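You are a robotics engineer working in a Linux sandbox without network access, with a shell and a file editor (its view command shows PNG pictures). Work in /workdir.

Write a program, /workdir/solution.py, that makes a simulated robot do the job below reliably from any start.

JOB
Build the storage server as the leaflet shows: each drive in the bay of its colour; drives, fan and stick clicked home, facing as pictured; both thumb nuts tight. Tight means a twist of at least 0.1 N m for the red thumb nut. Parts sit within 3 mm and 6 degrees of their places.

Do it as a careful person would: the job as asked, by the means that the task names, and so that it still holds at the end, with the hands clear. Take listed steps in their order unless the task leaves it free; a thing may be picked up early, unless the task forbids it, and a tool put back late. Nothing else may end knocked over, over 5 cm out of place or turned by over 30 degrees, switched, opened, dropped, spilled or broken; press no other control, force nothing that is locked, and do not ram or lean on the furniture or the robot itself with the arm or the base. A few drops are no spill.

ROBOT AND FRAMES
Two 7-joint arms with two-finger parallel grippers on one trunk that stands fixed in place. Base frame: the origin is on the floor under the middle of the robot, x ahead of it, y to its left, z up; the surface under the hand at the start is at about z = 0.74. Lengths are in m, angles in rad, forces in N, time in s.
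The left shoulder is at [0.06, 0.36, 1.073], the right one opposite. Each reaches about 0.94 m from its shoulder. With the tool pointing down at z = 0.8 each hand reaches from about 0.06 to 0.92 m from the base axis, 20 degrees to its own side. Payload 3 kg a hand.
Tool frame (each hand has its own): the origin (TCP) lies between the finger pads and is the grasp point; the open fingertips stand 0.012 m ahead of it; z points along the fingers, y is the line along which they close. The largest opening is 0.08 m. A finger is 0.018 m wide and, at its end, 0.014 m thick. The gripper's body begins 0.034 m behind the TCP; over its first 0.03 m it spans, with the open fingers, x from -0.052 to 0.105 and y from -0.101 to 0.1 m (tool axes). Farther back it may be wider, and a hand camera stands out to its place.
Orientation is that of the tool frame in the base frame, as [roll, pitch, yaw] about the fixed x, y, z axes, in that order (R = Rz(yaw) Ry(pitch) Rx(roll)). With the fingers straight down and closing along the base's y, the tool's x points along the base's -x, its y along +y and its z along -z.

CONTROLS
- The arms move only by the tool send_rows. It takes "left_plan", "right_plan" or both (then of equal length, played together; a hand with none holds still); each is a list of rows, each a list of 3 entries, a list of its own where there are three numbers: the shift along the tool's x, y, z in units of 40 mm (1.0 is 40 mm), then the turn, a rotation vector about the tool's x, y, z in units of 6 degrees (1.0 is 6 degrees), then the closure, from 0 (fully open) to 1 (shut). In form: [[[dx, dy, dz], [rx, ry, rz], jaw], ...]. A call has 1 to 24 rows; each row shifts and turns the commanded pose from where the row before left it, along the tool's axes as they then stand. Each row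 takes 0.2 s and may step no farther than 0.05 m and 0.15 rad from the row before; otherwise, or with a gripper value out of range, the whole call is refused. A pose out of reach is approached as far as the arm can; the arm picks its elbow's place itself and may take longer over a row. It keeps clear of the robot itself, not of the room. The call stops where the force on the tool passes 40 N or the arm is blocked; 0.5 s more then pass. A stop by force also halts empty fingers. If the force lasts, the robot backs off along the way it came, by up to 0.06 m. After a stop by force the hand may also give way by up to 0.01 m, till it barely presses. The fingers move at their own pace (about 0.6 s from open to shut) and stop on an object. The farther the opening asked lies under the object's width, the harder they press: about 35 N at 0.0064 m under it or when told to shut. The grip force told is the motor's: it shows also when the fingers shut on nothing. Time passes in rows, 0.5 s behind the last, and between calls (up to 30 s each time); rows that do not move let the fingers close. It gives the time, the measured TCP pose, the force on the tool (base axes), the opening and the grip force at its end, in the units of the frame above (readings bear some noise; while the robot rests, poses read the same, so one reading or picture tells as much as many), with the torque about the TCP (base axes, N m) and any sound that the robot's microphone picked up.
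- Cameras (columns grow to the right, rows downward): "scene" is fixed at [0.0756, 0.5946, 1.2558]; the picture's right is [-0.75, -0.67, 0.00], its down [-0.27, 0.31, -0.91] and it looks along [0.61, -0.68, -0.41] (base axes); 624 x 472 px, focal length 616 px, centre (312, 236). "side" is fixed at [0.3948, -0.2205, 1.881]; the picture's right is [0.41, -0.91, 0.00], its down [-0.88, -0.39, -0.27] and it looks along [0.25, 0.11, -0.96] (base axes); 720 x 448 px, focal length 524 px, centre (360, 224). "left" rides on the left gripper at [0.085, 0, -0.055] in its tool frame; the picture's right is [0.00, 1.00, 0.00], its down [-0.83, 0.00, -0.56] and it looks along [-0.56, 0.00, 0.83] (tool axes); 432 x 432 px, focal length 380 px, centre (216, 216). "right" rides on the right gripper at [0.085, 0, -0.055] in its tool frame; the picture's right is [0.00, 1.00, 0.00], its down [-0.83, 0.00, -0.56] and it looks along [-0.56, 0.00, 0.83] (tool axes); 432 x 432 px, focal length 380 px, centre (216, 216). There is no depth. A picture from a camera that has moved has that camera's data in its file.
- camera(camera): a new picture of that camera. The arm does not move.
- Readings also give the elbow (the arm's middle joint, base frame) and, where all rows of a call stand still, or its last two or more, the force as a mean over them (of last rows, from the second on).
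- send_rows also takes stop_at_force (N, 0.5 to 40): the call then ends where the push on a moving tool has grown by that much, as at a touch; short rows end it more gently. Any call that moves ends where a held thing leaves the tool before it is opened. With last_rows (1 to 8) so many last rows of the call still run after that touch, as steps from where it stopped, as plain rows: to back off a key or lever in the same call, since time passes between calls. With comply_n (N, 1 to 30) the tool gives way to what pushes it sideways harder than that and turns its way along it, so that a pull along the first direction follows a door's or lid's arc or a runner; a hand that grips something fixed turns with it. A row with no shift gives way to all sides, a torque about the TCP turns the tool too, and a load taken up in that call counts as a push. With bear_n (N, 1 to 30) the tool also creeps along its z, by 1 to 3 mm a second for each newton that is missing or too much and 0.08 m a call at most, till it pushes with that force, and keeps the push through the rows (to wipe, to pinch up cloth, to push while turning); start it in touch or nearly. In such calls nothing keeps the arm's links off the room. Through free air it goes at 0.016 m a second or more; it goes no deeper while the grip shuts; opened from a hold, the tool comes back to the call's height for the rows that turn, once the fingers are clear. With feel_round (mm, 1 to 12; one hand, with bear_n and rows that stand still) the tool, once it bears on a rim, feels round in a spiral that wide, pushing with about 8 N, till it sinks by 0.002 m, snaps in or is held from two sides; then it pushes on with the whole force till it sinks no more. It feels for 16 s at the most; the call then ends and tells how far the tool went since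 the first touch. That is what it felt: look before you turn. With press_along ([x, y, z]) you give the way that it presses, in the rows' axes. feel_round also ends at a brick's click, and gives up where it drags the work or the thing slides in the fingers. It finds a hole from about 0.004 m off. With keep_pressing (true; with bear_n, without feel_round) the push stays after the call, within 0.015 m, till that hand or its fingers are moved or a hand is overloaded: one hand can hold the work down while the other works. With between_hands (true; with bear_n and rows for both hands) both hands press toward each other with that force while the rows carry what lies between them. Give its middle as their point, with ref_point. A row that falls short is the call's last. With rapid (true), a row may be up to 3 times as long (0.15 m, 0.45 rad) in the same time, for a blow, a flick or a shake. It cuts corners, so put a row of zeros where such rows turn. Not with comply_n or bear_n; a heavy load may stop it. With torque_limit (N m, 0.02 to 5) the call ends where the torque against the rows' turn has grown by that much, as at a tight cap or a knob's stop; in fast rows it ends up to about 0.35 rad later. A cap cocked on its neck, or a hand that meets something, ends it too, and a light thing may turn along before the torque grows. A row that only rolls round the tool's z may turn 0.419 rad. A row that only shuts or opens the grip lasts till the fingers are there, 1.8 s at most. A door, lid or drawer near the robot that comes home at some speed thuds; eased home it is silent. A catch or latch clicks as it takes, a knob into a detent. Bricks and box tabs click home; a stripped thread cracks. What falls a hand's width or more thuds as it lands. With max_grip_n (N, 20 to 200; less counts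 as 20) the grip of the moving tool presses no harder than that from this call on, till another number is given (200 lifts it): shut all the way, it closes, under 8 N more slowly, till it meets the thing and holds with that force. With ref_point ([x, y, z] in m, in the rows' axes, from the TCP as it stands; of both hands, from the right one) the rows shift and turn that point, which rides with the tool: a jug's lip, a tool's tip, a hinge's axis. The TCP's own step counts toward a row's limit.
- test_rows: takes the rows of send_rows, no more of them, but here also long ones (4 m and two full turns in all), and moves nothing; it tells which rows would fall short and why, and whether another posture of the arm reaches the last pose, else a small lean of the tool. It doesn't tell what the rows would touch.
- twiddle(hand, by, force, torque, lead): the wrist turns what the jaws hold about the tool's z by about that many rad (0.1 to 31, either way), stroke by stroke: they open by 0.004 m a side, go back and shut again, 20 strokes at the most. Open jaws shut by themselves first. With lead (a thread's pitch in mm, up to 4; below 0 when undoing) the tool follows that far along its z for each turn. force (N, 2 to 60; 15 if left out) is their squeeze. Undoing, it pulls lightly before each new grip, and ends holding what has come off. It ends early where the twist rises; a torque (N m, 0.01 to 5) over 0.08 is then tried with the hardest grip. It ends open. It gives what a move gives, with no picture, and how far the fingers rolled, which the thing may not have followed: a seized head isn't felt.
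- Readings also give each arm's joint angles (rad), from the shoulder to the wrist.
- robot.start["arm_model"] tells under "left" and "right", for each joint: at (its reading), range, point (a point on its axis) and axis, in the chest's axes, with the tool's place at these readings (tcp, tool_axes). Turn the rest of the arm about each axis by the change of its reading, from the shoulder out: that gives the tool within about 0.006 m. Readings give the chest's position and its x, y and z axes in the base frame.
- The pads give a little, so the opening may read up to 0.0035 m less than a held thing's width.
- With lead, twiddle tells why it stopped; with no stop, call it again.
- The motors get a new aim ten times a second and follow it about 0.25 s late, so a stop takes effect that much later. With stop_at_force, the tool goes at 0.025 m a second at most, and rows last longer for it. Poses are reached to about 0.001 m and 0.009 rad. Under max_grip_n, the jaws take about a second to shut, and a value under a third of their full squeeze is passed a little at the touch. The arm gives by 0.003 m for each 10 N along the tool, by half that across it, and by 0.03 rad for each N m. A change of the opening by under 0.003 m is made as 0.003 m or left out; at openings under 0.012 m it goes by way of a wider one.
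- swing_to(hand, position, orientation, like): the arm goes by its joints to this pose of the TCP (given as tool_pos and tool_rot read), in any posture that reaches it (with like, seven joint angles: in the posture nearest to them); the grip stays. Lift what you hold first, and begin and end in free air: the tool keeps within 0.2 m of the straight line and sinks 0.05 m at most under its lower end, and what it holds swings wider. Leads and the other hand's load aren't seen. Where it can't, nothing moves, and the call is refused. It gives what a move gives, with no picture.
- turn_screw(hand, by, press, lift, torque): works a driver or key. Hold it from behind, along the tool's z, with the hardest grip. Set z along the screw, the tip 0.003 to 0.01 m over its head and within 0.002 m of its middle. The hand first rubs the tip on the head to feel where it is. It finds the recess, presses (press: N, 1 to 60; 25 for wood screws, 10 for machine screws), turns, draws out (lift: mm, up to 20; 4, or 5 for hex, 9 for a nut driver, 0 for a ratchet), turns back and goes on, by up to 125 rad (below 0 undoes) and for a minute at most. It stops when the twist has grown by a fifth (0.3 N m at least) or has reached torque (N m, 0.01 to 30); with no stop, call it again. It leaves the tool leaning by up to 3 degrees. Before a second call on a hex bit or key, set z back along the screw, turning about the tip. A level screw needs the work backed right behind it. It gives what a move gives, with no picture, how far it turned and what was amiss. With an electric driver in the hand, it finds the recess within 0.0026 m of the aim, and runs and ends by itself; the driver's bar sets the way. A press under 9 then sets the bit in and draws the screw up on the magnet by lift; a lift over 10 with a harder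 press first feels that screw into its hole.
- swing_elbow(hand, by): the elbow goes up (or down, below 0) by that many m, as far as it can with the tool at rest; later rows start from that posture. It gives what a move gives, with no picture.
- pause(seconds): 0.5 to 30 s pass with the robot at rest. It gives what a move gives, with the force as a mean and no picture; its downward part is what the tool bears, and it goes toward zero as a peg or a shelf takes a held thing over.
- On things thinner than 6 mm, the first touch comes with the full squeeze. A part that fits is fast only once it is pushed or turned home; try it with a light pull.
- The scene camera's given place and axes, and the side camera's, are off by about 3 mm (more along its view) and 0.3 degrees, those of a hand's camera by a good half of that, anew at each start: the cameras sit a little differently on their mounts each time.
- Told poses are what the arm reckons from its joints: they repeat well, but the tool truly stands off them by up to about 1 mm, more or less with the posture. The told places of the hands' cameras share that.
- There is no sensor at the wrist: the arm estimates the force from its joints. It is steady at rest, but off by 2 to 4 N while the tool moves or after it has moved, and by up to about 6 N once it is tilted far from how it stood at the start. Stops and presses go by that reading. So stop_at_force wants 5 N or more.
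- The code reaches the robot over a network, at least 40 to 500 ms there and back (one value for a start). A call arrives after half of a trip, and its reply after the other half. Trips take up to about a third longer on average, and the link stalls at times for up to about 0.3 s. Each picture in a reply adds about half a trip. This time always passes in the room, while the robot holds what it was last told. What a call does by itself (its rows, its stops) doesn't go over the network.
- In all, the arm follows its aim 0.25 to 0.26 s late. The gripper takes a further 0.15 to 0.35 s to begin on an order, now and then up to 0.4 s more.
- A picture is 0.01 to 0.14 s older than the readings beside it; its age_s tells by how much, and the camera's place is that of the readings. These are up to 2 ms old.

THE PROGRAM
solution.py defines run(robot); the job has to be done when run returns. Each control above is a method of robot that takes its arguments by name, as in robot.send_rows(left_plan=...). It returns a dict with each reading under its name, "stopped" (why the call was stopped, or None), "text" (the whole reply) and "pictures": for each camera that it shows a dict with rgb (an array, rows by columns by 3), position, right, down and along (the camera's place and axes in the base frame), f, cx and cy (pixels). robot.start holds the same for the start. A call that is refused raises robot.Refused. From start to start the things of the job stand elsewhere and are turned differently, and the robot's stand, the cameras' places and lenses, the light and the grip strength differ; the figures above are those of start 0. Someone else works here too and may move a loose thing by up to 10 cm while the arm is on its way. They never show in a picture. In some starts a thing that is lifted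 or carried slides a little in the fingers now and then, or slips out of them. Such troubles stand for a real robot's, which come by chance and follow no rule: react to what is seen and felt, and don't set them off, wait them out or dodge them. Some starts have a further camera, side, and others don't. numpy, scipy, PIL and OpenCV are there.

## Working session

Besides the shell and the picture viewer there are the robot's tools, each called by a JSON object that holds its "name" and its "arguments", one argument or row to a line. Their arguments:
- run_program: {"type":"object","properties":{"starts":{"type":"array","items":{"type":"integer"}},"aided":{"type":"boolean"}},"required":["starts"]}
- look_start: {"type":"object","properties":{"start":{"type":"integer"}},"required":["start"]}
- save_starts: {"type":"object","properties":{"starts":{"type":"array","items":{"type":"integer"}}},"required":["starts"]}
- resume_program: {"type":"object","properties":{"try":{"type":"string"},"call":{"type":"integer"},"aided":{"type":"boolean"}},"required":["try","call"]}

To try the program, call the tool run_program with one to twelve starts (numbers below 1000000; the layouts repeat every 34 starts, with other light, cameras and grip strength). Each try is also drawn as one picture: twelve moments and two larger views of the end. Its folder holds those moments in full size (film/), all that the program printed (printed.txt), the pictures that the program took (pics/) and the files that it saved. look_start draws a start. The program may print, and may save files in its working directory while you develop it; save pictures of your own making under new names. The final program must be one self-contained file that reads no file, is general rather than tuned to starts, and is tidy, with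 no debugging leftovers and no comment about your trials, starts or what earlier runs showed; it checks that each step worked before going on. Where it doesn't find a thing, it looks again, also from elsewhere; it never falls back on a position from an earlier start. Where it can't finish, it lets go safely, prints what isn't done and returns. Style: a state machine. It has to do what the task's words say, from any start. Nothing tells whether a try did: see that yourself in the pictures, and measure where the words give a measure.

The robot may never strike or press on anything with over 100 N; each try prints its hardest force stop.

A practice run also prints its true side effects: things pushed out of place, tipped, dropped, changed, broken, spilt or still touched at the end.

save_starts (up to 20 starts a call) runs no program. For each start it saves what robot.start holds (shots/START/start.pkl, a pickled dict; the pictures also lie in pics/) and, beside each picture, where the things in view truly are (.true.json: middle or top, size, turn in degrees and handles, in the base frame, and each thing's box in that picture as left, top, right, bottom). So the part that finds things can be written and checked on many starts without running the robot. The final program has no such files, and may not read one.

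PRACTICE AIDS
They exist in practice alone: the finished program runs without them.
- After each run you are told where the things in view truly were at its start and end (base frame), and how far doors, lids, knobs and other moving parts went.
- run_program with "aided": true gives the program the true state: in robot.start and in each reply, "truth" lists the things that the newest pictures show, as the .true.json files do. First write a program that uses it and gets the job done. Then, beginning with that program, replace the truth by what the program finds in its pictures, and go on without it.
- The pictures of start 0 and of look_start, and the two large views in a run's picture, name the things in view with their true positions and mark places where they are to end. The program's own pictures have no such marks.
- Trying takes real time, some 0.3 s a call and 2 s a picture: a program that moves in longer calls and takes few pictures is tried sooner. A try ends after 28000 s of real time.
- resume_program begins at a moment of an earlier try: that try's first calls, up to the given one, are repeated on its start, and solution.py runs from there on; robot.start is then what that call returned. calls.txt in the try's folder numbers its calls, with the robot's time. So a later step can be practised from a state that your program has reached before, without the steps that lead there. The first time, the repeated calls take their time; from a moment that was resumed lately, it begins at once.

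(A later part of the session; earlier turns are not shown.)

```bash
cd /workdir && cat src/f_plan.py
```

```text
# ---------------------------------------------------------------- planning

SAFE_Z = BENCH_Z + 0.175
Hold = namedtuple("Hold", "cost arm grip")
Carry = namedtuple("Carry", "cost first second meeting goal final", defaults=[False])


def raised(pose, by):
    return shift(z=by) @ pose


def lowest(boxes):
    return boxes.corners()[..., 2].min()


def above(pose, boxes, height=SAFE_Z):
    """The pose, lifted until the boxes that ride with it are above this height."""
    return raised(pose, max(height - lowest(boxes.at(pose)), 0))


def cheapest(choices):
    return sorted(choices, key=lambda choice: choice.cost)


class Planner:
    """Chooses hands, grips, places and paths that are in reach and touch nothing."""

    def __init__(self, world):
        self.world = world
        self.meetings = {}

    def riding(self, arm):
        """Boxes round the hand and its load, in the tool frame."""
        load = self.world.load(arm)
        return Boxes.joined([arm.hand(), *([load.shape.solid.at(load.local)] if load else [])])

    def room(self, arm, poses):
        """The least gap that the arm leaves on its way through these poses; below 0 if it can't go there."""
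        joints, strain = arm.chain.solve(poses)
        if not np.isfinite(strain).all():
            return -1.0
        world, riding = self.world, self.riding(arm)
        obstacles = Boxes.joined([world.solids(world.load(arm)), world.other(arm).body()])
        return min(Boxes.joined([riding.at(pose), links]).gap(obstacles) for pose, links in zip(poses, arm.chain.links(joints)))

    def route(self, arm, goal):
        """Poses that lead to the goal over the tops of the things."""
        riding, routes = self.riding(arm), []
        for height, pull in ((0, 0), (0.04, 0), (0.04, 0.08), (0.12, 0.08), (0.12, 0.2)):
            ends = [above(end, riding, SAFE_Z + height) for end in (arm.pose, goal)]
            ends = [shift(*pull * unit((arm.chain.points[0] - end[:3, 3]) * [1, 1, 0])) @ end for end in ends]
            corners = [arm.pose, *ends, goal]
            poses = [pose for a, b in zip(corners, corners[1:]) if max(apart(a, b)) > 1e-4 for pose in arm.chain.between(a, b, 0.03)]
            routes.append((self.room(arm, poses or [goal]), poses))
            if routes[-1][0] > 15 * MM:
                break
        gap, poses = max(routes, key=lambda route: route[0])
        if gap < 3 * MM:
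            raise Trouble(f"the {arm.side} hand has no free way")
        return poses

    def holds(self, thing, pose, holds, keep_out=Boxes(), gone=()):
        """Those holds that work on the thing at this pose, coming from above, with their costs added."""
        obstacles, usable = Boxes.joined([self.world.solids(thing, *gone), keep_out]), []
        for arm in self.world.arms:
            own = [hold for hold in holds if hold.arm is arm and (pose @ hold.grip.approach)[2, 2] < -0.6]
            if not own:
                continue
            tools = [pose @ hold.grip.approach for hold in own]
            over = SAFE_Z - lowest(thing.shape.solid.at(pose))
            joints, strains = arm.chain.solve(tools + [raised(tool, over) for tool in tools])
            wrists = arm.chain.wrist_gaps(joints[:len(own)], obstacles)
            for hold, tool, wrist, strain in zip(own, tools, wrists, strains.reshape(2, -1).max(0) + 4 * np.exp(-wrists / 0.012)):
                if np.isfinite(strain) and wrist > 0:
                    hand = arm.hand(hold.grip.release).at(tool)
                    gap = Boxes.joined(hand.at(shift(z=z)) for z in (0, 0.02, 0.045, 0.07, 0.1, 0.13)).gap(obstacles)
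                    if gap > 0.5 * MM:
                        usable.append(hold._replace(cost=hold.cost + strain + np.exp(-gap / (4 * MM)) + 3 * max(-tool[2, 0], 0)))
        return cheapest(usable)

    def every_hold(self, grips):
        return [Hold(grip.cost, arm, grip) for arm in self.world.arms for grip in grips]

    def grasps(self, thing):
        return self.holds(thing, thing.pose, self.every_hold(thing.grips))

    def meeting(self, thing, giver, taker):
        """A pose of the thing in the air at which one hand can take it from the other, if there is one."""
        a, b = giver.grip.pose, taker.grip.pose
        if a[:3, 2] @ b[:3, 2] > 0.7:
            return None
        taking = Boxes.joined(taker.arm.hand(taker.grip.width + 12 * MM).at(b @ shift(z=-back)) for back in (0, 0.03, 0.06))
        if taking.gap(giver.arm.hand(giver.grip.release).at(a)) < 4 * MM:
            return None
        down, across = unit(a[:3, 2] + b[:3, 2]), unit(a[:3, 2] - b[:3, 2]) * giver.arm.chain.sign
        level = frame(rotation=[np.cross(down, across), across, -down]) @ shift(*-(a[:3, 3] + b[:3, 3]) / 2)
        poses = [shift(x, 0, SAFE_Z + 0.13) @ turn(z=yaw * DEG) @ turn(y=pitch * DEG) @ level
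                 for x in (0.5, 0.6) for yaw in (0, 25, -25) for pitch in (0, -20, 20)]
        (joints_a, strain_a), (joints_b, strain_b) = (hold.arm.chain.solve([pose @ hold.grip.pose for pose in poses]) for hold in (giver, taker))
        strain = strain_a + strain_b + 4 * np.maximum(0.6 - np.minimum(joints_a, joints_b)[:, 5], 0)
        best = np.argmin(strain)
        if strain[best] < 1.5:
            if giver.arm.chain.links(joints_a[[best]])[0].gap(taker.arm.chain.links(joints_b[[best]])[0]) > 0.03:
                return poses[best]
        return None

    def ends(self, thing, goals, holds, fits=None):
        """Those holds that work at one of the goals, each with its goal."""
        holds = [hold for hold in holds if not hold.grip.snug and not hold.grip.roll and (fits is None or fits(hold.grip))]
        return [(hold, goal) for goal in goals for hold in self.holds(thing, goal, holds)]

    def handover(self, thing, givers, ends):
        """The cheapest carry from one of the givers to one of the ends by way of the other hand."""
        pairs = [Carry(giver.cost + taker.cost + 1, giver, taker, None, goal)
                 for giver in givers for taker, goal in ends if giver.arm is not taker.arm]
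        for carry in cheapest(pairs):
            key = carry.first.arm, carry.first.grip, carry.second.grip
            if key not in self.meetings:
                self.meetings[key] = self.meeting(thing, carry.first, carry.second)
            if self.meetings[key] is not None:
                return carry._replace(meeting=self.meetings[key])
        return None

    def direct(self, thing, starts, goals, fits=None):
        """The cheapest carry from one of these holds to one of the goals in the same grip."""
        aligned = {Grip(start.grip.pose, start.grip.width): start for start in starts}
        ends = self.ends(thing, goals, [start._replace(grip=grip) for grip, start in aligned.items()], fits)
        return next(iter(cheapest(Carry(hold.cost, aligned[hold.grip], None, None, goal) for hold, goal in ends)), None)

    def carry(self, thing, starts, goals, fits, keep_out):
        """The best way to a goal, or else to a free place on the bench from which the thing can go on. None if there is none."""
        every = self.every_hold(thing.grips)
        if all(start.grip.snug for start in starts):
            return self.unwedging(thing, starts, every)
        starts = [start for start in starts if not start.grip.snug]
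        ends = self.ends(thing, goals, every, fits)

        def finish(holds):
            return self.direct(thing, holds, goals, fits) or self.handover(thing, holds, ends)

        carry = goals and finish(starts)
        if carry:
            return carry._replace(final=True)
        tipped = [spin for spin in thing.alike if spin[2, 2] < 0.5]
        for passed, spins in ((False, [np.eye(4)]), (True, [np.eye(4)]), (False, tipped)):
            carries = []
            for spot in itertools.islice(self.free_spots(thing, keep_out), 24):
                for yaw, spin in itertools.product(FACING + np.arange(4) * np.pi / 2, spins):
                    pose = shift(*spot[:2]) @ turn(z=yaw) @ thing.upright @ spin
                    there = self.handover(thing, starts, self.ends(thing, [pose], every)) if passed else self.direct(thing, starts, [pose])
                    onward = there and self.holds(thing, pose, every, keep_out.grown(0.02))
                    onward = onward and (finish(onward) if goals else onward[0])
                    if onward:
                        carries.append(there._replace(cost=there.cost + onward.cost))
                if len(carries) > 5:
                    break
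            if carries:
                return cheapest(carries)[0]
        return None

    def unwedging(self, thing, starts, holds):
        """A snug grip can't let go by itself: the other hand takes the thing out of it with a deep grip, best from its top."""
        deep = [hold._replace(cost=hold.cost + hold.grip.pose[2, 2]) for hold in holds
                if not hold.grip.snug and thing.shape.solid.distance([hold.grip.pose[:3, 3]])[0] == 0]
        return self.handover(thing, starts, [(hold, None) for hold in deep])

    def haul(self, thing, workable):
        """A hold with the shut fingertips on the thing's top, and the shortest free shift to where it can be taken."""
        world, solid = self.world, thing.solid
        obstacles = world.solids(thing, world.bench)
        top = inverse(thing.pose) @ shift(*thing.shape.middle(thing.pose)[:2, 3], solid.corners()[..., 2].max())
        tips = [Grip(top @ turn(z=yaw * DEG) @ turn(y=tilt * DEG) @ DOWN @ shift(z=-FINGERTIP - 9 * MM * np.tan(tilt * DEG)), 0, tilt / 40)
                for yaw in range(0, 360, 30) for tilt in (0, 12, 22, 32)]
        tips = self.holds(thing, thing.pose, self.every_hold(tips))
        for distance, angle in itertools.product(np.arange(0.04, 0.25, 0.04), np.arange(0, 360, 30) * DEG) if tips else ():
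            way = distance * np.array([np.cos(angle), np.sin(angle), 0])
            goal = shift(*way) @ thing.pose
            swept = Boxes.joined(solid.at(shift(*way * part)) for part in np.linspace(0.2, 1, 9))
            if swept.gap(obstacles) > min(solid.gap(obstacles) - MM, 8 * MM) and world.bench.solid.distance(solid.at(shift(*way)).corners().reshape(-1, 3) * [1, 1, 0] + 0.72 * UP).max() == 0:
                holds = self.holds(thing, goal, self.holds(thing, shift(*way / 2) @ thing.pose, tips))
                if holds and workable(self.holds(thing, goal, self.every_hold(thing.grips))):
                    return holds[0], way
        raise Trouble(f"no way to take the {thing.name}")

    def stranded(self, server):
        """The loose nuts that no hand could well reach past the finished server."""
        world = self.world
        gone = [*world.drives, *world.panels, world.fan, world.filter, world.lid]
        return [nut for nut in world.nuts if nut.carrier is None
                and not self.holds(nut, nut.pose, self.every_hold(nut.grips), server.grown(0.02), gone)]

    def free_spots(self, thing, keep_out):
        """Places on the bench with room round them, the near and roomy ones first."""
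        world = self.world
        radius = np.linalg.norm(thing.shape.solid.at(thing.upright).corners()[..., :2], axis=2).max()
        width = BENCH_HALF_WIDTH * MM - radius - 0.03
        grid = itertools.product(np.arange(-width, width, 0.02), np.arange(radius + 0.03, 0.36, 0.02), [2 * MM])
        spots = place(world.bench.pose, list(grid))
        room = Boxes.joined([world.solids(thing, world.bench), keep_out.grown(0.02)]).distance(spots) - radius
        spots, room = spots[room > 0.015], room[room > 0.015]
        way = np.linalg.norm(spots - thing.pose[:3, 3], axis=1)
        spots = spots[np.argsort(way - 4 * np.minimum(room, 0.06) + 2 * np.maximum(spots[:, 0] - 0.72, 0))]
        while len(spots):
            yield spots[0]
            spots = spots[np.linalg.norm(spots - spots[0], axis=1) > 0.06]

    def stand(self):
        """Where the chassis is worked on: facing the robot, at the bench's near edge, midway between the racks."""
        world = self.world
        ends = np.sort([[pick(place(inverse(world.bench.pose), rack.solid.corners())[..., 0]) for pick in (np.min, np.max)]
                        for rack in (world.rack, world.panel_rack)], axis=None)
        return world.bench.pose @ shift(ends[1:3].mean(), 0.105)

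    def slide_paths(self):
        """Ways to slide the chassis to its stand, as poses."""
        start, stand = self.world.chassis.pose, self.stand()
        a, b = np.r_[start[:2, 3], heading(start)], np.r_[stand[:2, 3], 0]
        short = wrapped(heading(stand) - a[2])
        for angle in [short] + [short - np.sign(short) * 2 * np.pi] * int(abs(short) > 2.5):
            b[2] = a[2] + angle
            spots = [a[:2]] + [b[:2] + (x, y) for x in (0, 0.03, 0.06, 0.09) for y in (0, -0.015, 0.015)]
            for corners in [[a, b]] + [[a, np.r_[spot, a[2]], np.r_[spot, b[2]], b] for spot in spots]:
                steps = [step for p, q in zip(corners, corners[1:])
                         for step in np.linspace(p, q, int(np.linalg.norm((q - p) * [1, 1, 0.15]) / 0.008) + 2)[1:]]
                yield [start] + [shift(x, y, start[2, 3]) @ turn(z=yaw) for x, y, yaw in steps]

    def slide_path(self):
        """The way with the least in it: its poses, the loose things to move aside, and the room it sweeps."""
        world, ways = self.world, []
        for poses in self.slide_paths():
            swept = Boxes.joined(CHASSIS_BASE.at(pose) for pose in poses)
            blockers, cost = [], 0.002 * len(poses)
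            for thing in world.known([world.bench, world.chassis]):
                gap = swept.gap(thing.solid)
                crowded = thing in (world.fan, *world.nuts) and CHASSIS_BASE.at(poses[-1]).gap(thing.solid) < 0.025
                if thing.carrier is None and (crowded or gap < min(8 * MM, CHASSIS_BASE.at(poses[0]).gap(thing.solid) - 2 * MM)):
                    blockers.append(thing)
                    cost += 1 if thing in world.nuts else 3 if thing in (world.fan, world.lid) else 100
                cost += 0.2 * np.exp(-max(gap, 0) / 0.01)
            ways.append((cost, poses, blockers, swept))
        cost, *way = min(ways, key=lambda way: way[0])
        if cost > 100:
            raise Trouble("the chassis has no free way to its stand")
        return way

    def slide_hold(self, poses):
        """The hold that takes the chassis farthest along its way, and the poses that far."""
        chassis, tries = self.world.chassis, []
        obstacles = self.world.solids(chassis)
        for hold in self.holds(chassis, poses[0], self.every_hold(chassis.grips)):
            chain, hand = hold.arm.chain, hold.arm.hand(FULL_OPENING)
            tools = [pose @ hold.grip.pose for pose in poses]
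            strain = chain.solve(tools)[1]
            strain[1:][np.abs(np.diff([chain.split(tool)[5] for tool in tools])) > 1] = np.inf
            count = len(list(itertools.takewhile(lambda k: strain[k] < 1.6 and hand.at(tools[k]).gap(obstacles) > 4 * MM, range(len(tools)))))
            if count > 1:
                tries.append((-min(count, 8) if hold.grip.width < 0.01 else -count, hold.cost + strain[:count].max(), hold))
        if not tries:
            raise Trouble("the chassis is out of reach")
        count, _, hold = min(tries, key=lambda entry: (entry[2].grip.width < 0.01, *entry[:2]))
        return hold, poses[:-count]

    def entry(self, thing, goal):
        """How far over the goal the thing is still clear of everything."""
        obstacles = self.world.solids(thing)
        lifts = np.arange(0, 0.18, 2 * MM)
        return next((lift for lift in lifts if thing.shape.solid.at(raised(goal, lift)).gap(obstacles) > 4 * MM), lifts[-1])
```

```bash
cd /workdir && cat src/g_job.py
```

```text
# ---------------------------------------------------------------- the job

class State(enum.Enum):
    SURVEY, CHOOSE, SLIDE, DRAG, PICK, HAND_OVER, PLACE, PRESS, TAMP, SCREW, CHECK, RECOVER, FINISH, DONE = range(14)


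class Step:
    """A place in the chassis, the things that may go there, and how they are made fast."""

    def __init__(self, things, position, fastening=None, any_way=False, short=0.0, mouth=0.0):
        self.things, self.seat, self.fastening, self.any_way = things, shift(*np.multiply(position, MM)), fastening, any_way
        self.short, self.mouth = short, mouth
        self.done, self.misses = False, 0

    def fits(self, grip):
        """A nut is screwed on with the hand along its axis."""
        return self.fastening is not State.SCREW or grip.pose[2, 2] < -np.cos(4 * DEG)


def leaflet_steps(world):
    lid_top = POST_TOP + LID_THICKNESS
    return [*(Step([drive], (x, 0, DECK), State.PRESS) for drive, x in zip(world.drives, BAYS.values())),
            Step([world.fan], (FAN_X, 0, DECK), State.PRESS, short=12 * MM),
            Step([world.filter], (FILTER_X, 0, DECK), State.TAMP, mouth=18 * MM),
            *(Step(world.panels, (0, y, DECK), State.TAMP, mouth=16 * MM) for y in (GROOVE_Y, -GROOVE_Y)),
            Step([world.lid], (0, 0, POST_TOP), any_way=True),
            *(Step(world.nuts, (x, 0, lid_top), State.SCREW, any_way=True) for x in (POST_X, -POST_X)),
            Step([world.stick], (*PORT, DECK), State.PRESS)]


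def station(x, y, lean, yaw=0):
    """The tool's pose from which its camera looks down on the bench."""
    return shift(x, y, BENCH_Z + 0.56) @ turn(z=yaw * DEG) @ turn(y=-lean * DEG) @ frame(rotation=[[0, -1, 0], [-1, 0, 0], [0, 0, -1]]) @ inverse(CAMERA)


STATIONS = [[station(0.57, 0.3, 10), station(0.57, 0.04, 10), station(0.57, -0.2, 10), station(0.6, -0.42, 10, -15)],
            [station(0.78, -0.48, 0, -15), station(0.78, -0.25, 0), station(0.78, 0.0, 0), station(0.78, 0.27, 0)]]
NUT_TORQUE, NUT_PITCH, NUT_TRAVEL = 0.2, 0.8, 5 * MM
PATIENCE = 60


def moved(before, after):
    distance, angle = apart(before, after)
    return distance > 12 * MM or angle > 12 * DEG


class Build:
    """The state machine. Each state's method does its part and returns the next state."""

    def __init__(self, robot):
        self.link = Link(robot)
        self.world = World(self.link)
        self.planner = Planner(self.world)
        self.steps = leaflet_steps(self.world)
        self.step = self.thing = self.carry = self.path = self.haul = self.origin = self.arm = None
        self.aligned = False
        self.keep_out = Boxes()
        self.effort = 0

    def run(self):
        state = State.SURVEY
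        while state is not State.DONE:
            self.effort += 1
            if self.effort > 2 * PATIENCE:
                state = State.FINISH
            try:
                state = getattr(self, state.name.lower())()
            except Trouble as trouble:
                print(f"{state.name}: {trouble}")
                self.effort += 5
                state = State.RECOVER

    # ------------------------------------------------------------ moves

    def travel(self, arm, goal):
        if sum(apart(arm.pose, goal)) > 5 * MM:
            stopped = arm.follow(self.planner.route(arm, goal))
            if stopped or moved(arm.pose, goal):
                raise Trouble(f"the {arm.side} hand did not arrive: {stopped}")

    def park(self, arm):
        goal = shift(0.45, -0.5 * arm.chain.sign, BENCH_Z + 0.38) @ DOWN
        if moved(arm.pose, goal):
            self.travel(arm, goal)

    def rise(self, arm):
        """Lifts the hand straight up over the things, gently at first."""
        self.arm, top = arm, above(arm.pose, self.planner.riding(arm))
        if top[2, 3] > arm.pose[2, 3] + 5 * MM:
            clear = raised(arm.pose, min(0.04, top[2, 3] - arm.pose[2, 3]))
            stopped = arm.follow(arm.chain.between(arm.pose, clear, 0.006) + arm.chain.between(clear, top, 0.02))
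            if stopped:
                raise Trouble(f"the {arm.side} hand could not rise: {stopped}")

    def descend(self, arm, goal, force=8, step=0.012):
        """Goes over the goal and down to it, stopping at a touch. Returns the height that is left."""
        over = raised(goal, arm.pose[2, 3] - goal[2, 3])
        arm.follow(arm.chain.between(arm.pose, over, 0.012) + [over] + arm.chain.between(over, goal, step), stop_at_force=force)
        self.feel_load(arm)
        return arm.pose[2, 3] - goal[2, 3]

    def come_down(self, arm, goal, force=8):
        if self.descend(arm, goal, force) > 3 * MM:
            raise Trouble(f"the {arm.side} hand met something on its way down")

    def feel_load(self, arm):
        load = self.world.load(arm)
        if load and arm.empty:
            raise Trouble(f"the {load.name} slipped out")

    def reach_for(self, thing, arm, grip):
        """Brings the open hand down round the thing and shuts it. Returns False if the thing had moved."""
        world, planned = self.world, thing.pose
        self.park(world.other(arm))
        obstacles = world.solids(thing, world.bench, world.rack)
        openings = [min(grip.width + spare * MM, FULL_OPENING) for spare in (20, 12)]
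        arm.opening = next((opening for opening in openings if opening > grip.release and not grip.roll
                            and arm.hand(opening).at(planned @ grip.approach).gap(obstacles) > 4 * MM), grip.release)
        self.travel(arm, above(planned @ grip.approach, arm.hand()))
        for lift in (0.04, 0.0):
            view = world.picture(arm)
            if view.frames(view.project((thing.pose @ grip.pose)[:3, 3])[0], 30):
                if not world.locate(thing, [view]) or moved(planned, thing.pose):
                    self.rise(arm)
                    return False
            if grip.snug and not lift:
                self.straddle(thing, arm, thing.pose @ grip.pose)
            else:
                self.come_down(arm, raised(thing.pose @ grip.approach, lift), 10)
        self.take(thing, arm, grip)
        return True

    def straddle(self, thing, arm, tool):
        """Gets the jaws round a thing as wide as their opening. One finger goes down first and shoves it into line."""
        up, across = max(np.r_[thing.pose[:3, :3].T, -thing.pose[:3, :3].T], key=lambda axis: axis[2]), tool[:3, 1]
        tip = min(place(tool, [(x, FULL_OPENING / 2, FINGERTIP) for x in (-9 * MM, 9 * MM)]), key=lambda point: point @ up)
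        depth = ((thing.solid.corners() - tip) @ up).max()

        def pose(out, under, roll):
            return shift(*tip + out * MM * across + (depth - under * MM) * up) @ turn(*roll * DEG * np.cross(up, across)) @ shift(*-tip) @ tool

        self.come_down(arm, pose(3, 5.5, 8), 10)
        goal = pose(-3.3, depth / MM, 0)
        arm.creep([pose(-1.5, 5.5, 8), pose(-3, 3.5, 0), goal], 25)
        if arm.pose[2, 3] > goal[2, 3] + depth - 3 * MM:
            raise Trouble(f"the jaws did not get round the {thing.name}")

    def tuck(self, thing, goal, step):
        """Lowers a long thing into its slot. The far corner goes in first and finds the slot's end, then the rest swings down."""
        arm, tool, mouth = thing.carrier, inverse(thing.local), step.mouth
        half = thing.shape.solid.half[0] * [1, 1, 0]
        corner = -np.sign(tool[:3, 3]) * half * (half == half.max())
        along, across = unit(corner), unit(np.cross(UP, corner))
        tilt = 6 * MM / half.max()

        def pose(inside, height, tilt, aside=0):
            return goal @ shift(*corner + (aside * across - inside * along) * MM + height * UP) @ turn(*tilt * across) @ shift(*-corner) @ tool

        slack = 1.5 * (step.misses % 3)
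        sway, beyond = 0.012 * half.max() / MM + slack / 3, 0.03 * half.max() / MM + slack
        path = [pose(4 + slack, mouth + under * MM, tilt, side * sway) for under, side in ((3, 0), (0, 0), (-1.5, 1), (-3, -1), (-5, 1), (-9, 0))]
        arm.creep(path + [pose(-beyond, mouth - 9 * MM, tilt), pose(-beyond, mouth - 10 * MM, 0)], 20)

    def take(self, thing, arm, grip):
        arm.set_opening(max(grip.width - 8 * MM, 0))
        if not -min(4 * MM, 0.6 * grip.width) < arm.gap - grip.width < 2.5 * MM + 0.012 * abs(grip.roll):
            arm.set_opening(min(max(arm.gap, grip.width) + 10 * MM, FULL_OPENING))
            raise Trouble(f"the {arm.side} hand missed the {thing.name}")
        arm.width = grip.width
        miss = (inverse(arm.pose) @ thing.pose @ grip.approach)[:3, 3] * [1, 0, 1]
        thing.carrier = arm
        thing.local = thing.gripped = shift(*miss) @ inverse(grip.pose)

    def let_go(self, arm, carrier=None):
        thing = self.world.load(arm)
        thing.put(thing.pose, carrier)
        arm.set_opening(loose(arm.width))

    def push(self, arm, goal):
        """Presses down to the goal and beyond, ever more firmly, until it snaps home."""
        for force, step in ((34, 1 * MM), (40, 2 * MM)):
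            if not self.link.clicked:
                self.descend(arm, raised(goal, -16 * MM), force, step)

    # ------------------------------------------------------------ states

    def survey(self):
        """Looks over the bench, and again from other places while something is missing."""
        world, views = self.world, []
        for stations in STATIONS:
            for pose in stations:
                arm = world.arms[int(pose[1, 3] < -0.1)]
                self.park(world.other(arm))
                arm.opening = 0.05 if arm.camera_offset is None else FULL_OPENING
                self.travel(arm, pose)
                views.append(world.picture(arm))
            missing = [thing.name for thing in world.things if thing.lost and not world.locate(thing, views)]
            if not missing:
                return State.CHOOSE
        raise Trouble(f"not found: {', '.join(missing)}")

    def choose(self):
        """Decides what is to be moved next."""
        world, planner = self.world, self.planner
        if any(map(world.load, world.arms)):
            return self.plan(self.thing, self.step if self.effort <= PATIENCE else None)
        if self.effort > PATIENCE:
            return State.FINISH
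        if any(thing.lost for thing in world.things):
            return State.SURVEY
        distance, angle = apart(world.chassis.pose, planner.stand())
        self.aligned |= distance < 15 * MM and angle < 5 * DEG
        if not self.aligned:
            self.path, blockers, swept = planner.slide_path()
            self.keep_out = Boxes.joined([SERVER.at(planner.stand()), swept])
            return self.plan(blockers[0], None) if blockers else State.SLIDE
        self.keep_out = SERVER.at(world.chassis.pose)
        for nut in () if world.lid.carrier else planner.stranded(self.keep_out):
            with contextlib.suppress(Trouble):
                return self.plan(nut, None)
        step = next((step for step in self.steps if not step.done), None)
        if step is None:
            return State.FINISH
        seat = world.chassis.pose @ step.seat
        return self.plan(min((thing for thing in step.things if thing.carrier is None), key=lambda thing: apart(thing.pose, seat)[0]), step)

    def plan(self, thing, step):
        """Plans how the thing gets to the step's seat or, with no step, out of the way. Returns the state that begins it."""
        planner, arm = self.planner, thing.carrier
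        self.thing, self.step = thing, step
        goals = [self.origin] if self.effort > PATIENCE else []
        if step:
            goals = [raised(self.world.chassis.pose @ step.seat @ spin, step.short) for spin in thing.alike[:None if step.any_way else 1]]

        def carry(starts):
            return planner.carry(thing, starts, goals, step and step.fits, self.keep_out)

        self.carry = carry([Hold(0.0, arm, Grip(inverse(thing.local), arm.width))] if arm else planner.grasps(thing))
        if self.carry:
            return State.PICK if not arm else State.HAND_OVER if self.carry.second else State.PLACE
        if arm:
            raise Trouble(f"no way to move the {thing.name}")
        self.haul = planner.haul(thing, carry)
        return State.DRAG

    def drag(self):
        """Slides a thing that can't be gripped where it lies to a better place, under the shut fingertips."""
        (_, arm, grip), way = self.haul
        self.over_top(self.thing, arm, grip, 6 * MM)
        self.descend(arm, raised(arm.pose, -0.014), 6, 1.5 * MM)
        pressing = raised(arm.pose, -3 * MM)
        arm.follow([pressing, *arm.chain.between(pressing, shift(*way) @ pressing, 5 * MM)], stop_at_force=25)
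        self.rise(arm)
        self.world.locate(self.thing, [self.world.picture(arm)])
        return State.CHOOSE

    def slide(self):
        """Slides the chassis toward its stand, holding it by a bay."""
        chassis = self.world.chassis
        (_, arm, grip), poses = self.planner.slide_hold(self.path)
        if self.reach_for(chassis, arm, grip):
            steps = [inverse(a @ grip.pose) @ b @ grip.pose for a, b in zip(poses, poses[1:])]
            stopped = arm.follow(list(itertools.accumulate(steps, np.matmul, initial=arm.pose)))
            self.let_go(arm)
            self.rise(arm)
            self.world.locate(chassis, [self.world.picture(arm)])
            if stopped:
                raise Trouble(f"the chassis stuck: {stopped}")
        return State.CHOOSE

    def pick(self):
        _, arm, grip = self.carry.first
        if not self.reach_for(self.thing, arm, grip):
            return State.CHOOSE
        self.origin = self.thing.pose
        self.rise(arm)
        self.feel_load(arm)
        return State.HAND_OVER if self.carry.second else State.PLACE

    def hand_over(self):
        world, thing = self.world, self.thing
        giver, (_, taker, grip) = thing.carrier, self.carry.second
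        self.travel(giver, self.carry.meeting @ inverse(thing.local))
        world.gauge(thing, [world.picture(giver)])
        taker.opening = min(grip.width + 12 * MM, FULL_OPENING)
        self.travel(taker, thing.pose @ grip.pose @ shift(z=-0.06))
        view = world.picture(taker)
        seen, _ = fit(thing.shape, thing.pose, [view], Boxes(), thing.shape.middle(thing.pose), [2 * MM] * 3 + [1 * DEG] * 3)
        if taker.follow(taker.chain.between(taker.pose, seen @ grip.pose @ shift(z=-0.04), 0.012)
                        + [seen @ grip.pose @ shift(z=z) for z in np.linspace(-0.04, 0, 5)], stop_at_force=8):
            raise Trouble("the hands met at the handover")
        thing.put(seen, giver)
        self.take(thing, taker, grip)
        giver.set_opening(loose(giver.width))
        giver.follow([giver.pose @ shift(z=-back) for back in np.r_[np.arange(0.003, 0.025, 0.003), 0.04, 0.06, 0.08]])
        self.feel_load(taker)
        world.gauge(thing, [world.picture(taker)])
        self.park(giver)
        return State.CHOOSE

    def place(self):
        """Carries the thing over its goal, measures both, and lowers it in."""
        world, thing, step = self.world, self.thing, self.carry.final and self.step
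        arm, chassis = thing.carrier, world.chassis
        seat = inverse(chassis.pose) @ self.carry.goal
        goal = self.carry.goal
        planned = goal @ inverse(thing.local)
        entry = self.planner.entry(thing, goal)
        self.link.clicked = False
        self.park(world.other(arm))
        self.travel(arm, above(planned, self.planner.riding(arm)))
        for near in (False, True):
            views = [world.picture(arm)]
            world.gauge(thing, views)
            if step and thing is not world.lid:
                world.refine(chassis, views)
                goal = chassis.pose @ seat
            tool = goal @ inverse(thing.local)
            if moved(planned, tool):
                self.rise(arm)
                return State.CHOOSE
            if not near:
                self.come_down(arm, raised(tool, entry))
        if step and step.mouth:
            self.tuck(thing, goal, step)
        left = self.descend(arm, raised(tool, -3 * MM), 9, 2 * MM) - 3 * MM
        if not step:
            self.let_go(arm)
            self.rise(arm)
            world.locate(thing, [world.picture(arm)])
            return State.CHOOSE
        allowed = {State.PRESS: entry - 9 * MM, State.TAMP: step.mouth - 6 * MM, State.SCREW: NUT_TRAVEL + 1.6 * MM}.get(step.fastening, 3 * MM)
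        if left > allowed and not step.mouth:
            arm.send([np.eye(4)] * 2, bear_n=8, feel_round=5, press_along=(-UP @ arm.pose[:3, :3]).tolist())
            self.feel_load(arm)
            left = arm.pose[2, 3] - tool[2, 3]
        if left > allowed:
            step.misses += 1
            raise Trouble(f"the {thing.name} did not go in")
        if step.fastening is State.SCREW:
            return State.SCREW
        if step.fastening is State.PRESS and not step.short:
            self.push(arm, tool)
        self.let_go(arm, chassis)
        self.rise(arm)
        thing.put(raised(goal, -step.short), chassis)
        return step.fastening if step.fastening and not self.link.clicked else State.CHECK

    def over_top(self, thing, arm, grip, height):
        """Brings the shut fingertips this high over the thing's top."""
        self.park(self.world.other(arm))
        arm.opening = 0.0
        self.travel(arm, above(thing.pose @ grip.pose, arm.hand()))
        self.descend(arm, raised(thing.pose @ grip.pose, height))

    def over_seated(self, thing):
        """Gets ready to press on a thing in the chassis. Returns the arm and its pose in touch with the seated thing."""
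        holds = self.planner.holds(thing, raised(thing.pose, 2 * MM), self.planner.every_hold(thing.presses))
        if not holds:
            raise Trouble(f"no way to press the {thing.name}")
        _, arm, grip = holds[0]
        self.over_top(thing, arm, grip, self.step.short + 6 * MM)
        return arm, thing.pose @ grip.pose

    def press(self):
        """Presses the thing home with the shut fingertips."""
        arm, goal = self.over_seated(self.thing)
        self.push(arm, goal)
        self.rise(arm)
        if not self.link.clicked:
            raise Trouble(f"the {self.thing.name} did not click home")
        return State.CHECK

    def tamp(self):
        """Presses lightly on the thing's top and feels that it is where it should be."""
        arm, goal = self.over_seated(self.thing)
        left = self.descend(arm, raised(goal, -6 * MM), 14, 1.5 * MM) - 6 * MM
        self.rise(arm)
        if abs(left) > 2.5 * MM:
            raise Trouble(f"the {self.thing.name} does not sit in its place")
        return State.CHECK

    def screw(self):
        """Runs the nut down its stud until the twist rises."""
        thing, arm = self.thing, self.thing.carrier
        thing.put(self.world.chassis.pose @ self.step.seat, self.world.chassis)
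        arm.exact, arm.opening = None, 0.03
        for _ in range(6):
            why = self.link.call("twiddle", hand=arm.side, by=20, force=15, torque=NUT_TORQUE, lead=NUT_PITCH)["text"].partition("stopped:")[2]
            if why:
                break
        self.rise(arm)
        if "torque asked" not in why:
            raise Trouble(f"the {thing.name} did not come tight")
        return State.CHECK

    def check(self):
        """Looks that the thing is in its place before the step counts as done."""
        world, thing = self.world, self.thing
        world.picture(self.arm)
        self.step.done, self.effort = True, 0
        return State.CHOOSE

    def recover(self):
        """Frees the hands. A thing that fell or did not sit right counts as loose again."""
        world = self.world
        if self.step and not self.step.done and self.thing.carrier is world.chassis:
            self.thing.put(self.thing.pose)
        for arm in world.arms:
            load = world.load(arm)
            if load and (arm.empty or load is world.chassis):
                self.let_go(arm)
                load.lost = True
            self.rise(arm)
        return State.CHOOSE

    def finish(self):
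        """Sets down whatever is still held, clears the hands and tells what is left undone."""
        for arm in self.world.arms:
            with contextlib.suppress(Trouble):
                if self.world.load(arm):
                    self.descend(arm, raised(arm.pose, BENCH_Z - lowest(self.planner.riding(arm).at(arm.pose))))
                    self.let_go(arm)
                self.rise(arm)
                self.park(arm)
        undone = [step.things[0].name for step in self.steps if not step.done]
        print(f"Not done: {', '.join(undone)}" if undone else "The server is built.")
        return State.DONE


def run(robot):
    Build(robot).run()
```

```bash
cd /workdir && cat src/z_dev.py mk.py ed.py L.sh lg.sh tr.py h2.py; cat sv.py; ls; ls runs | tail -5
```

```text
# ================================================================ development hooks (not part of the final program)
import pickle, time, re, traceback
np.set_printoptions(precision=1, suppress=True, linewidth=200)
_log = None
_B = None
_n = [0]; _n0 = [0]; _t0 = time.time()
def log(*a):
    _log.write(' '.join(map(str, a)) + '\n'); _log.flush()
def _p(T):
    return f"({T[0,3]*1000:.1f},{T[1,3]*1000:.1f},{(T[2,3]-BENCH_Z)*1000:.1f} h{heading(T)/DEG:.1f} l{np.arccos(np.clip(abs(T[2,2]),0,1))/DEG:.1f})"
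def _d(A, B):
    s = untwist(inverse(A) @ B); return f"{s[:3]*1000}{s[3:]/DEG}"
_call = Link.call
def _c(self, control, **k):
    if _n[0] - _n0[0] > CAP or time.time() - _t0 > 7000: raise RuntimeError('development cap')
    r = _call(self, control, **k); _n[0] += 1
    side = k.get('hand') or k.get('camera') or ('left' if 'left_plan' in k else 'right')
    extra = ' | '.join(l for l in r['text'].split('\n') if l.strip() and 'mean force' not in l and 'stops so far' not in l and not re.match(r'(t|left_\w+|right_\w+|\w+ angles|chest \w+|truth|\w+ joints allow.*?):', l))
    if control != 'camera':
        opt = {a: b for a, b in k.items() if 'plan' not in a and a != 'hand'}
        n = len(k.get(side + '_plan', ()))
        P = np.array(r[side + '_tool_pos']) * 1000 - [0, 0, 740]
        log(f"   #{_n[0]} t{r['t']:.0f} {side[0]} {control if control!='send_rows' else n} {opt or ''} p{P} F{np.array(r[side+'_force'])} gap{r[side+'_finger_gap']*1000:.1f}/{r[side+'_finger_force']:.0f}", extra[:400])
    else:
        self.pic = r['pictures'][side]
    if 'truth' in r: self.truth = r['truth']
    return r
Link.call = _c
_pic = World.picture
def _picture(self, arm):
    v = _pic(self, arm); v.n = _n[0]
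    pickle.dump(dict(pic=self.link.pic, camera=v.camera, blockers=(v.blockers.centre, v.blockers.axes, v.blockers.half), tool=arm.pose, side=arm.side, gap=arm.gap,
                     things=[(t.name, t.pose, t.lost) for t in self.things], truth=getattr(self.link, 'truth', None)), open(f'v{_n[0]:03d}.pkl', 'wb'))
    log(f"   #{_n[0]} picture {arm.side}")
    return v
World.picture = _picture
_bf = best_fit
def best_fit(shape, guesses, *a, **k):
    p, m = _bf(shape, guesses, *a, **k); _marks.append(round(m, 2)); return p, m
_marks = []
def _wrap(name):
    f = getattr(World, name)
    def g(self, thing, views, *a, **k):
        before = thing.pose; _marks.clear(); t = time.time(); r = f(self, thing, views, *a, **k)
        log(f"      {name} {thing.name} {r if isinstance(r,bool) else round(r,2)} {_marks or ''} {_p(thing.pose)} d{_d(before, thing.pose) if apart(before,thing.pose)[0]<0.3 else ''} {time.time()-t:.1f}s")
        return r
    setattr(World, name, g)
for _name in ('locate', 'refine', 'gauge'): _wrap(_name)
def _state(s):
    f = getattr(Build, s)
    def g(self):
        log(f"{s.upper()} {self.thing.name if self.thing and s not in ('choose','survey','slide') else ''}"); t = time.time()
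        if STOP and STOP(self, s): return State.DONE
        if s == 'choose':
            pickle.dump(dict(things=[(t.local, t.lost, None if t.carrier is None else getattr(t.carrier, 'side', 'chassis')) for t in self.world.things],
                             done=[x.done for x in self.steps], aligned=self.aligned, arms=[(a.camera_offset, a.opening, a.width) for a in self.world.arms],
                             model=self.link.readings['arm_model'], readings={k: v for k, v in self.link.readings.items() if k not in ('pictures','truth')}, thing=self.thing and self.world.things.index(self.thing)), open(f's{_n[0]:03d}.pkl', 'wb'))
        try: r = f(self)
        except Trouble as e:
            log('TROUBLE', e); raise
        if s == 'choose' and r in (State.PICK, State.PLACE, State.HAND_OVER):
            c = self.carry
            log(f"   plan {self.thing.name} {'seat' if c.final else 'relay'} {c.first.arm.side} cost{c.first.cost:.2f} tool{_p(self.thing.pose@c.first.grip.pose)} goal{c.goal is not None and _p(c.goal)}", f"via {_p(c.meeting)} tool{_p(c.meeting@c.second.grip.pose)}" if c.second else '', f'{time.time()-t:.1f}s')
        return r
    setattr(Build, s, g)
for _s in State:
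    if hasattr(Build, _s.name.lower()): _state(_s.name.lower())
def run(robot):
    global _log, _B
    _log = open('log.txt', 'w'); t = time.time()
    saved = pickle.loads(RESUME) if RESUME else None
    if saved and 'arm_model' not in robot.start: robot.start['arm_model'] = saved['model']
    _B = b = Build(robot)
    if saved:
        _n0[0] = _n[0] = saved['n']; w = b.world
        for th, (local, lost, car) in zip(w.things, saved['things']):
            th.gripped, th.local, th.lost, th.carrier = local, local, lost, {None: None, 'chassis': w.chassis, 'left': w.arms[0], 'right': w.arms[1]}[car]
        for x, d in zip(b.steps, saved['done']): x.done = d
        for a, (o, op, wd) in zip(w.arms, saved['arms']): a.camera_offset, a.opening, a.width = o, op, wd
        b.aligned = saved['aligned']; b.thing = None if saved['thing'] is None else w.things[saved['thing']]
        if saved.get('hook'): exec(saved['hook'])
        _sv = Build.survey
        def once(self):
            Build.survey = _sv; return State.CHOOSE
        Build.survey = once
    try: b.run()
    except Exception:
        log(traceback.format_exc()); print(traceback.format_exc()[-600:])
    log(f"END done={sum(x.done for x in b.steps)} real {time.time()-t:.0f}s cpu {time.process_time():.0f}s sim {b.link.readings['t']:.0f}s")
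"""mk.py [final] [stop=EXPR] [resume=DIR:N] [hook=FILE]"""
import sys,glob,pickle
a=dict(x.split('=',1) if '=' in x else (x,1) for x in sys.argv[1:])
src=''.join(open(f).read() for f in sorted(glob.glob('/workdir/src/[a-y]_*.py')))
if 'final' not in a:
    src+=open('/workdir/src/z_dev.py').read()
    src+=f"STOP = {'lambda b, s: '+a['stop'] if 'stop' in a else None}\n"
    src+=f"CAP = {a.get('cap',800)}\n"
    r=None
    if 'resume' in a:
        d,n=a['resume'].split(':'); r=pickle.load(open(f'/workdir/runs/{d}/s{int(n):03d}.pkl','rb')); r['n']=int(n)
        if 'hook' in a: r['hook']=open(a['hook']).read()
        r=pickle.dumps(r)
    src+=f"RESUME = {r!r}\n"
compile(src,'s','exec'); open('/workdir/solution.py','w').write(src); print(len(src.split('\n')),'lines')
"""tiny exact-replace helper"""
def ed(name,*pairs):
    import glob
    p=glob.glob(f'/workdir/src/{name}_*.py')[0]; s=open(p).read()
    for a,b in zip(pairs[::2],pairs[1::2]):
        assert s.count(a)==1,(s.count(a),a)
        s=s.replace(a,b)
    open(p,'w').write(s)
def cut(name,start,end,new):
    import glob
    p=glob.glob(f'/workdir/src/{name}_*.py')[0]; s=open(p).read()
    assert s.count(start)==1,(s.count(start),start)
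    i=s.index(start); j=s.index(end,i+len(start)) if end else len(s)
    open(p,'w').write(s[:i]+new+s[j:])
#!/bin/bash
# L.sh RUN LINEFROM LINETO [width]
sed -n "$2,$3p" runs/$1*/log.txt | sed "s/{'stop_at_force': \([0-9]*\)}/f\1/; s/stopped in row \([0-9]*\) ([a-z]* hand): the force on the tool ch[a-z]* by/STOP\1/; s/ as much as was asked.*got//; s/; the commanded pose is now the measured one//; s/, 'press_along': \[[^]]*\]//; s/ [0-9.]*s$//; s/|\? \?hardest press of base, trunk or arm so far: [0-9]* N//; s/  */ /g; s/\[ /[/g" | grep -v "picture [lr]" | cut -c1-${4:-170}
#!/bin/bash
# lg.sh RUN FROM TO  (call numbers)
awk -v a=$2 -v b=${3:-99999} '{ if (match($0,/^   #[0-9]+/)) n=substr($0,5,RLENGTH-4)+0; if (n>=a && n<=b) print }' runs/$1*/log.txt | sed "s/left_mean force.*\]//; s/{'stop_at_force': \([0-9]*\)}/f\1/; s/stopped in row \([0-9]*\) ([a-z]* hand): the force on the tool ch[a-z]* by/STOP\1/; s/|\? \?stops so far: [0-9]*, the hardest at [0-9]* N//; s/ as much as was asked.*got//; s/  */ /g; s/\[ /[/g" | grep -v "picture [lr]" | cut -c1-${4:-170}
"""tr.py RUN FROM TO name: truth at the pictures"""
import sys,glob,pickle,numpy as np
for f in sorted(glob.glob(f'runs/{sys.argv[1]}*/v*.pkl')):
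    n=int(f[-7:-4])
    if int(sys.argv[2])<=n<=int(sys.argv[3]):
        d=pickle.load(open(f,'rb'))
        print(n,d['side'][0],(d['tool'][:3,3]*1000-[0,0,740]).round(1),*[f"{t['name'].split()[-1]} {(np.array(t['centre'])*1000-[0,0,740]).round().astype(int)} {t.get('yaw')} {t.get('tilt')}" for t in d['truth'] or [] if any(k in t['name'] for k in sys.argv[4].split(','))])
def tr(name):
    return [(np.round(np.array(t['centre'])*1000-[0,0,740]).tolist(),t['yaw'],t.get('tilt')) for t in _B.link.truth if name in t['name']]
def haul(b,arm,name,point,tilt,force,move,spin=0,yaw=0):
    w=b.world
    tool=shift(*point)@turn(z=yaw*DEG)@turn(y=-tilt*DEG)@DOWN@turn(z=np.pi)@shift(z=-0.012-0.009*np.tan(tilt*DEG))
    b.park(w.other(arm)); arm.opening=0.0
    b.travel(arm,above(tool,arm.hand())); w.picture(arm); log('BEFORE',tr(name))
    b.descend(arm,raised(tool,0.006)); b.descend(arm,raised(tool,-0.006),6,0.0015)
    s=arm.pose; g=shift(*move)@shift(*s[:3,3])@turn(z=spin*DEG)@shift(*-s[:3,3])@s
    arm.follow([s,s]+arm.chain.between(s,g,0.005),bear_n=force,press_along=(-UP@s[:3,:3]).tolist())
    b.rise(arm); w.picture(arm); log('AFTER',tilt,force,move,spin,tr(name))
globals().update(tr=tr,haul=haul)
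def go(self):
    w=self.world; L,R=w.arms
    c=w.fan.shape.middle(w.fan.pose)[:3,3]
    haul(self,R,'fan',c+[0,0,0.0125],0,8,[-0.03,0,0],25)
    haul(self,R,'fan',c+[-0.03,0,0.0125],22,8,[0,0.03,0],-25)
    haul(self,R,'chassis',place(w.chassis.pose,[0.045,-0.078,0.028]),15,15,[-0.02,0,0])
    haul(self,R,'chassis',place(w.chassis.pose,[0.045,-0.078,0.028])-[0.01,0,0],15,28,[-0.02,0,0])
    haul(self,R,'lid',place(w.lid.pose,[0.075,0,0.003]),15,10,[0,-0.03,0],0)
    return State.DONE
Build.choose=go
"""offline survey on saved pictures: marks / false marks"""
from rs import *
from ov import world
import copy
marks=[]
import dev
_bf=dev.best_fit
def bf(*a,**k):
    p,m=_bf(*a,**k); marks.append(m); return p,m
dev.best_fit=bf
RUNS=['014_start7','015_start28','016_start0','018_start9','031_start25']+[f'030_start{s}' for s in (34,40,46,58)]+[d[5:] for d in sorted(glob.glob('runs/033_*'))]
KEY={'chassis':'chassis','lid':'lid','dust filter':'filter','boot stick':'stick','fan':'fan','thumb nut':'nut','side panel':'panel'}
if __name__=='__main__':
  for run in RUNS[int(sys.argv[1])::int(sys.argv[2])]:
    ns=sorted(int(f[-7:-4]) for f in glob.glob(f'runs/{run}/v*.pkl'))[:4]
    views=[getview(run,n) for n in ns]; r=R(); r.start=load('shots/0/start.pkl'); w=World(Link(r))
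    truth=[t for v in views for t in v.d['truth'] or []]; out=[]; t0=time.time()
    for th in w.things:
        marks.clear(); ok=w.locate(th,views); s=f"{max(marks)*100:2.0f}"
        key=KEY.get(th.name, th.name.split()[0]+' taped' if 'drive' in th.name else None)
        if not ok: s+='?'
        elif key and truth:
            e=min([np.linalg.norm(np.array(t['centre'])-th.shape.middle(th.pose)[:3,3]) for t in truth if key in t['name']] or [0])
            if e>0.005: s+=f'!{e*1000:.0f}'
        out.append(s)
    dt=time.time()-t0
    false=[]
    if len(sys.argv)>3:
      for th in (w.chassis,w.lid,w.drives[0],w.drives[1],w.drives[3],w.filter,w.stick,w.fan,w.nuts[0]):
        d=copy.copy(th); d.lost=True; d.sure=9; marks.clear(); w.locate(d,views); false.append(f"{max(marks)*100:2.0f}")
    print(run[9:].ljust(2),' '.join(out),'|',' '.join(false),f"bench{(place(inverse(w.bench.pose),w.rack.pose[:3,3])*1000)[:2].round()} {dt:.0f}s",flush=True)
L.sh
base.py
dev.py
dev_shape.py
ed.py
ex1.py
ex2.py
ex3.py
ex4.py
ex5.py
ex6.py
ex7.py
h1.py
h2.py
held.py
lay.py
lg.sh
meas.py
mk.py
mont.py
ov.py
pics
pk.py
rs.py
runs
shots
slides.py
solution.py
src
start0
sv.py
t1.py
t10.py
t11.py
t12.py
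t13.py
t14.py
t15.py
t16.py
t17.py
t18.py
t19.py
t2.py
t20.py
t21.py
t22.py
t23.py
t24.py
t25.py
t26.py
t27.py
t28.py
t29.py
t3.py
t30.py
t31.py
t32.py
t33.py
t34.py
t35.py
t36.py
t37.py
t38.py
t39.py
t4.py
t40.py
t41.py
t5.py
t6.py
t7.py
t8.py
t9.py
tmp
tp.sh
tplan.py
tr.py
033_start90
033_start91
033_start93
033_start96
033_start99
```

View /workdir/start0/pics/000_scene.png

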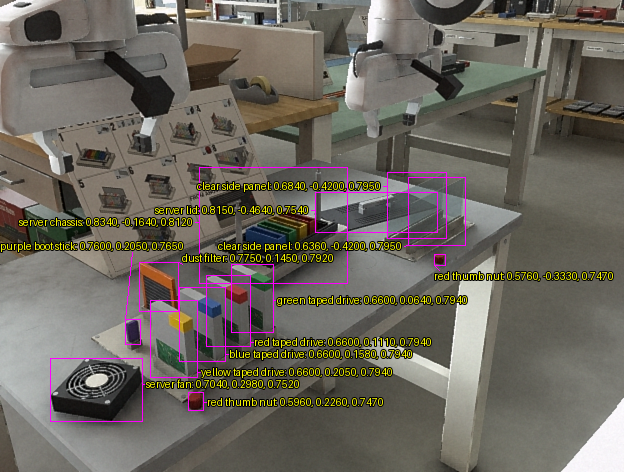

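```bash
cd /workdir && for d in runs/033_*; do echo "$d: $(grep -c TROUBLE $d/log.txt) $(tail -1 $d/log.txt)"; grep TROUBLE $d/log.txt | sort | uniq -c | sort -rn | head -5 | cut -c1-130; done; cat rs.py ov.py | head -80
```

```text
runs/033_start71: 3 END done=12 real 1151s cpu 52s sim 1237s
      2 TROUBLE the dust filter did not go in
      1 TROUBLE not found: dust filter
runs/033_start73: 15 END done=0 real 362s cpu 29s sim 333s
     13 TROUBLE the right hand met something on its way down
      1 TROUBLE the right hand could not rise: out of reach
      1 TROUBLE the chassis stuck: stopped in row 5 (right hand): the force on the tool passed its limit at 40 N (the readings are
runs/033_start83: 16 END done=6 real 714s cpu 39s sim 782s
     13 TROUBLE the right hand met something on its way down
      2 TROUBLE the side panel did not go in
      1 TROUBLE the thumb nut slipped out
runs/033_start84: 9 END done=2 real 624s cpu 66s sim 815s
      7 TROUBLE not found: yellow drive
      1 TROUBLE the left hand could not rise: stopped in row 2 (left hand): the force on the tool passed its limit at 40 N (the re
      1 TROUBLE the chassis stuck: stopped in row 13 (right hand): the force on the tool passed its limit at 40 N (the readings ar
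runs/033_start85: 2 END done=12 real 1198s cpu 50s sim 1280s
      1 TROUBLE the jaws did not get round the fan
      1 TROUBLE the chassis stuck: stopped in row 22 (right hand): the force on the tool passed its limit at 40 N (the readings ar
runs/033_start88: 7 END done=4 real 636s cpu 66s sim 763s
      6 TROUBLE not found: fan
      1 TROUBLE the fan did not click home
runs/033_start89: 15 END done=9 real 738s cpu 48s sim 903s
      9 TROUBLE no way to take the thumb nut
      3 TROUBLE the jaws did not get round the fan
      2 TROUBLE not found: leaflet
      1 TROUBLE the right hand did not arrive: stopped in row 17 (right hand): the held thing left the tool; the commanded pose is
runs/033_start90: 11 END done=10 real 1188s cpu 55s sim 1505s
      7 TROUBLE not found: thumb nut
      3 TROUBLE the jaws did not get round the fan
      1 TROUBLE the right hand did not arrive: stopped in row 10 (right hand): the held thing left the tool; the commanded pose is
runs/033_start91: 8 END done=0 real 369s cpu 31s sim 482s
      7 TROUBLE not found: thumb nut
      1 TROUBLE the right hand did not arrive: stopped in row 6 (right hand): the held thing left the tool; the commanded pose is 
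runs/033_start93: 17 END done=0 real 193s cpu 36s sim 152s
     17 TROUBLE no way to move the fan
runs/033_start96: 0 END done=12 real 1153s cpu 44s sim 1252s
runs/033_start99: 1 END done=12 real 1142s cpu 46s sim 1208s
      1 TROUBLE the jaws did not get round the fan
"""restore a Build offline from sNNN.pkl"""
from dev import *
from ov import getview
class R:
    class Refused(Exception): pass
def restore(run,n,start=0):
    s=load(glob.glob(f'runs/{run}*/s{n:03d}.pkl')[0]); r=R(); r.start=s.get('readings') or load(f'shots/{start}/start.pkl')
    b=Build(r); w=b.world
    for th,(local,lost,car) in zip(w.things,s['things']):
        th.gripped,th.local,th.lost,th.carrier=local,local,lost,{None:None,'chassis':w.chassis,'left':w.arms[0],'right':w.arms[1]}[car]
    for x,d in zip(b.steps,s['done']): x.done=d
    for a,(o,op,wd) in zip(w.arms,s['arms']): a.camera_offset,a.opening,a.width=o,op,wd
    b.aligned=s['aligned']; b.thing=None if s['thing'] is None else w.things[s['thing']]
    return b
def P(T): return f"({T[0,3]*1000:.1f},{T[1,3]*1000:.1f},{(T[2,3]-BENCH_Z)*1000:.1f} h{heading(T)/DEG:.1f} l{np.arccos(np.clip(abs(T[2,2]),0,1))/DEG:.1f})"
"""ov.py RUN N[,N..] name [scale] : overlay of the believed pose after that picture"""
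from dev import *
def getview(run,n):
    d=load(f'runs/{run}/v{int(n):03d}.pkl'); v=View(d['pic'],d['camera'],Boxes(*d['blockers'])); v.rgb=d['pic']['rgb']; v.d=d; return v
class _R:
    class Refused(Exception): pass
def world(d):
    r=_R(); r.start=load('shots/0/start.pkl'); w=World(Link(r))
    for t,(n,p,l) in zip(w.things,d['things']): t.local,t.lost=p,l
    return w
if __name__=='__main__':
    ims=[]
    for n in sys.argv[2].split(','):
        v=getview(sys.argv[1],n); w=world(v.d)
        names=sys.argv[3].split(',') if len(sys.argv)>3 else []
        items=[(t.shape,t.pose) for t in w.things if not t.lost and any(k in t.name for k in names)]
        ims.append(overlay(v,items,float(sys.argv[4]) if len(sys.argv)>4 else 2))
    mont(ims,min(len(ims),int(sys.argv[5]) if len(sys.argv)>5 else 2),"tmp/a.png")
```

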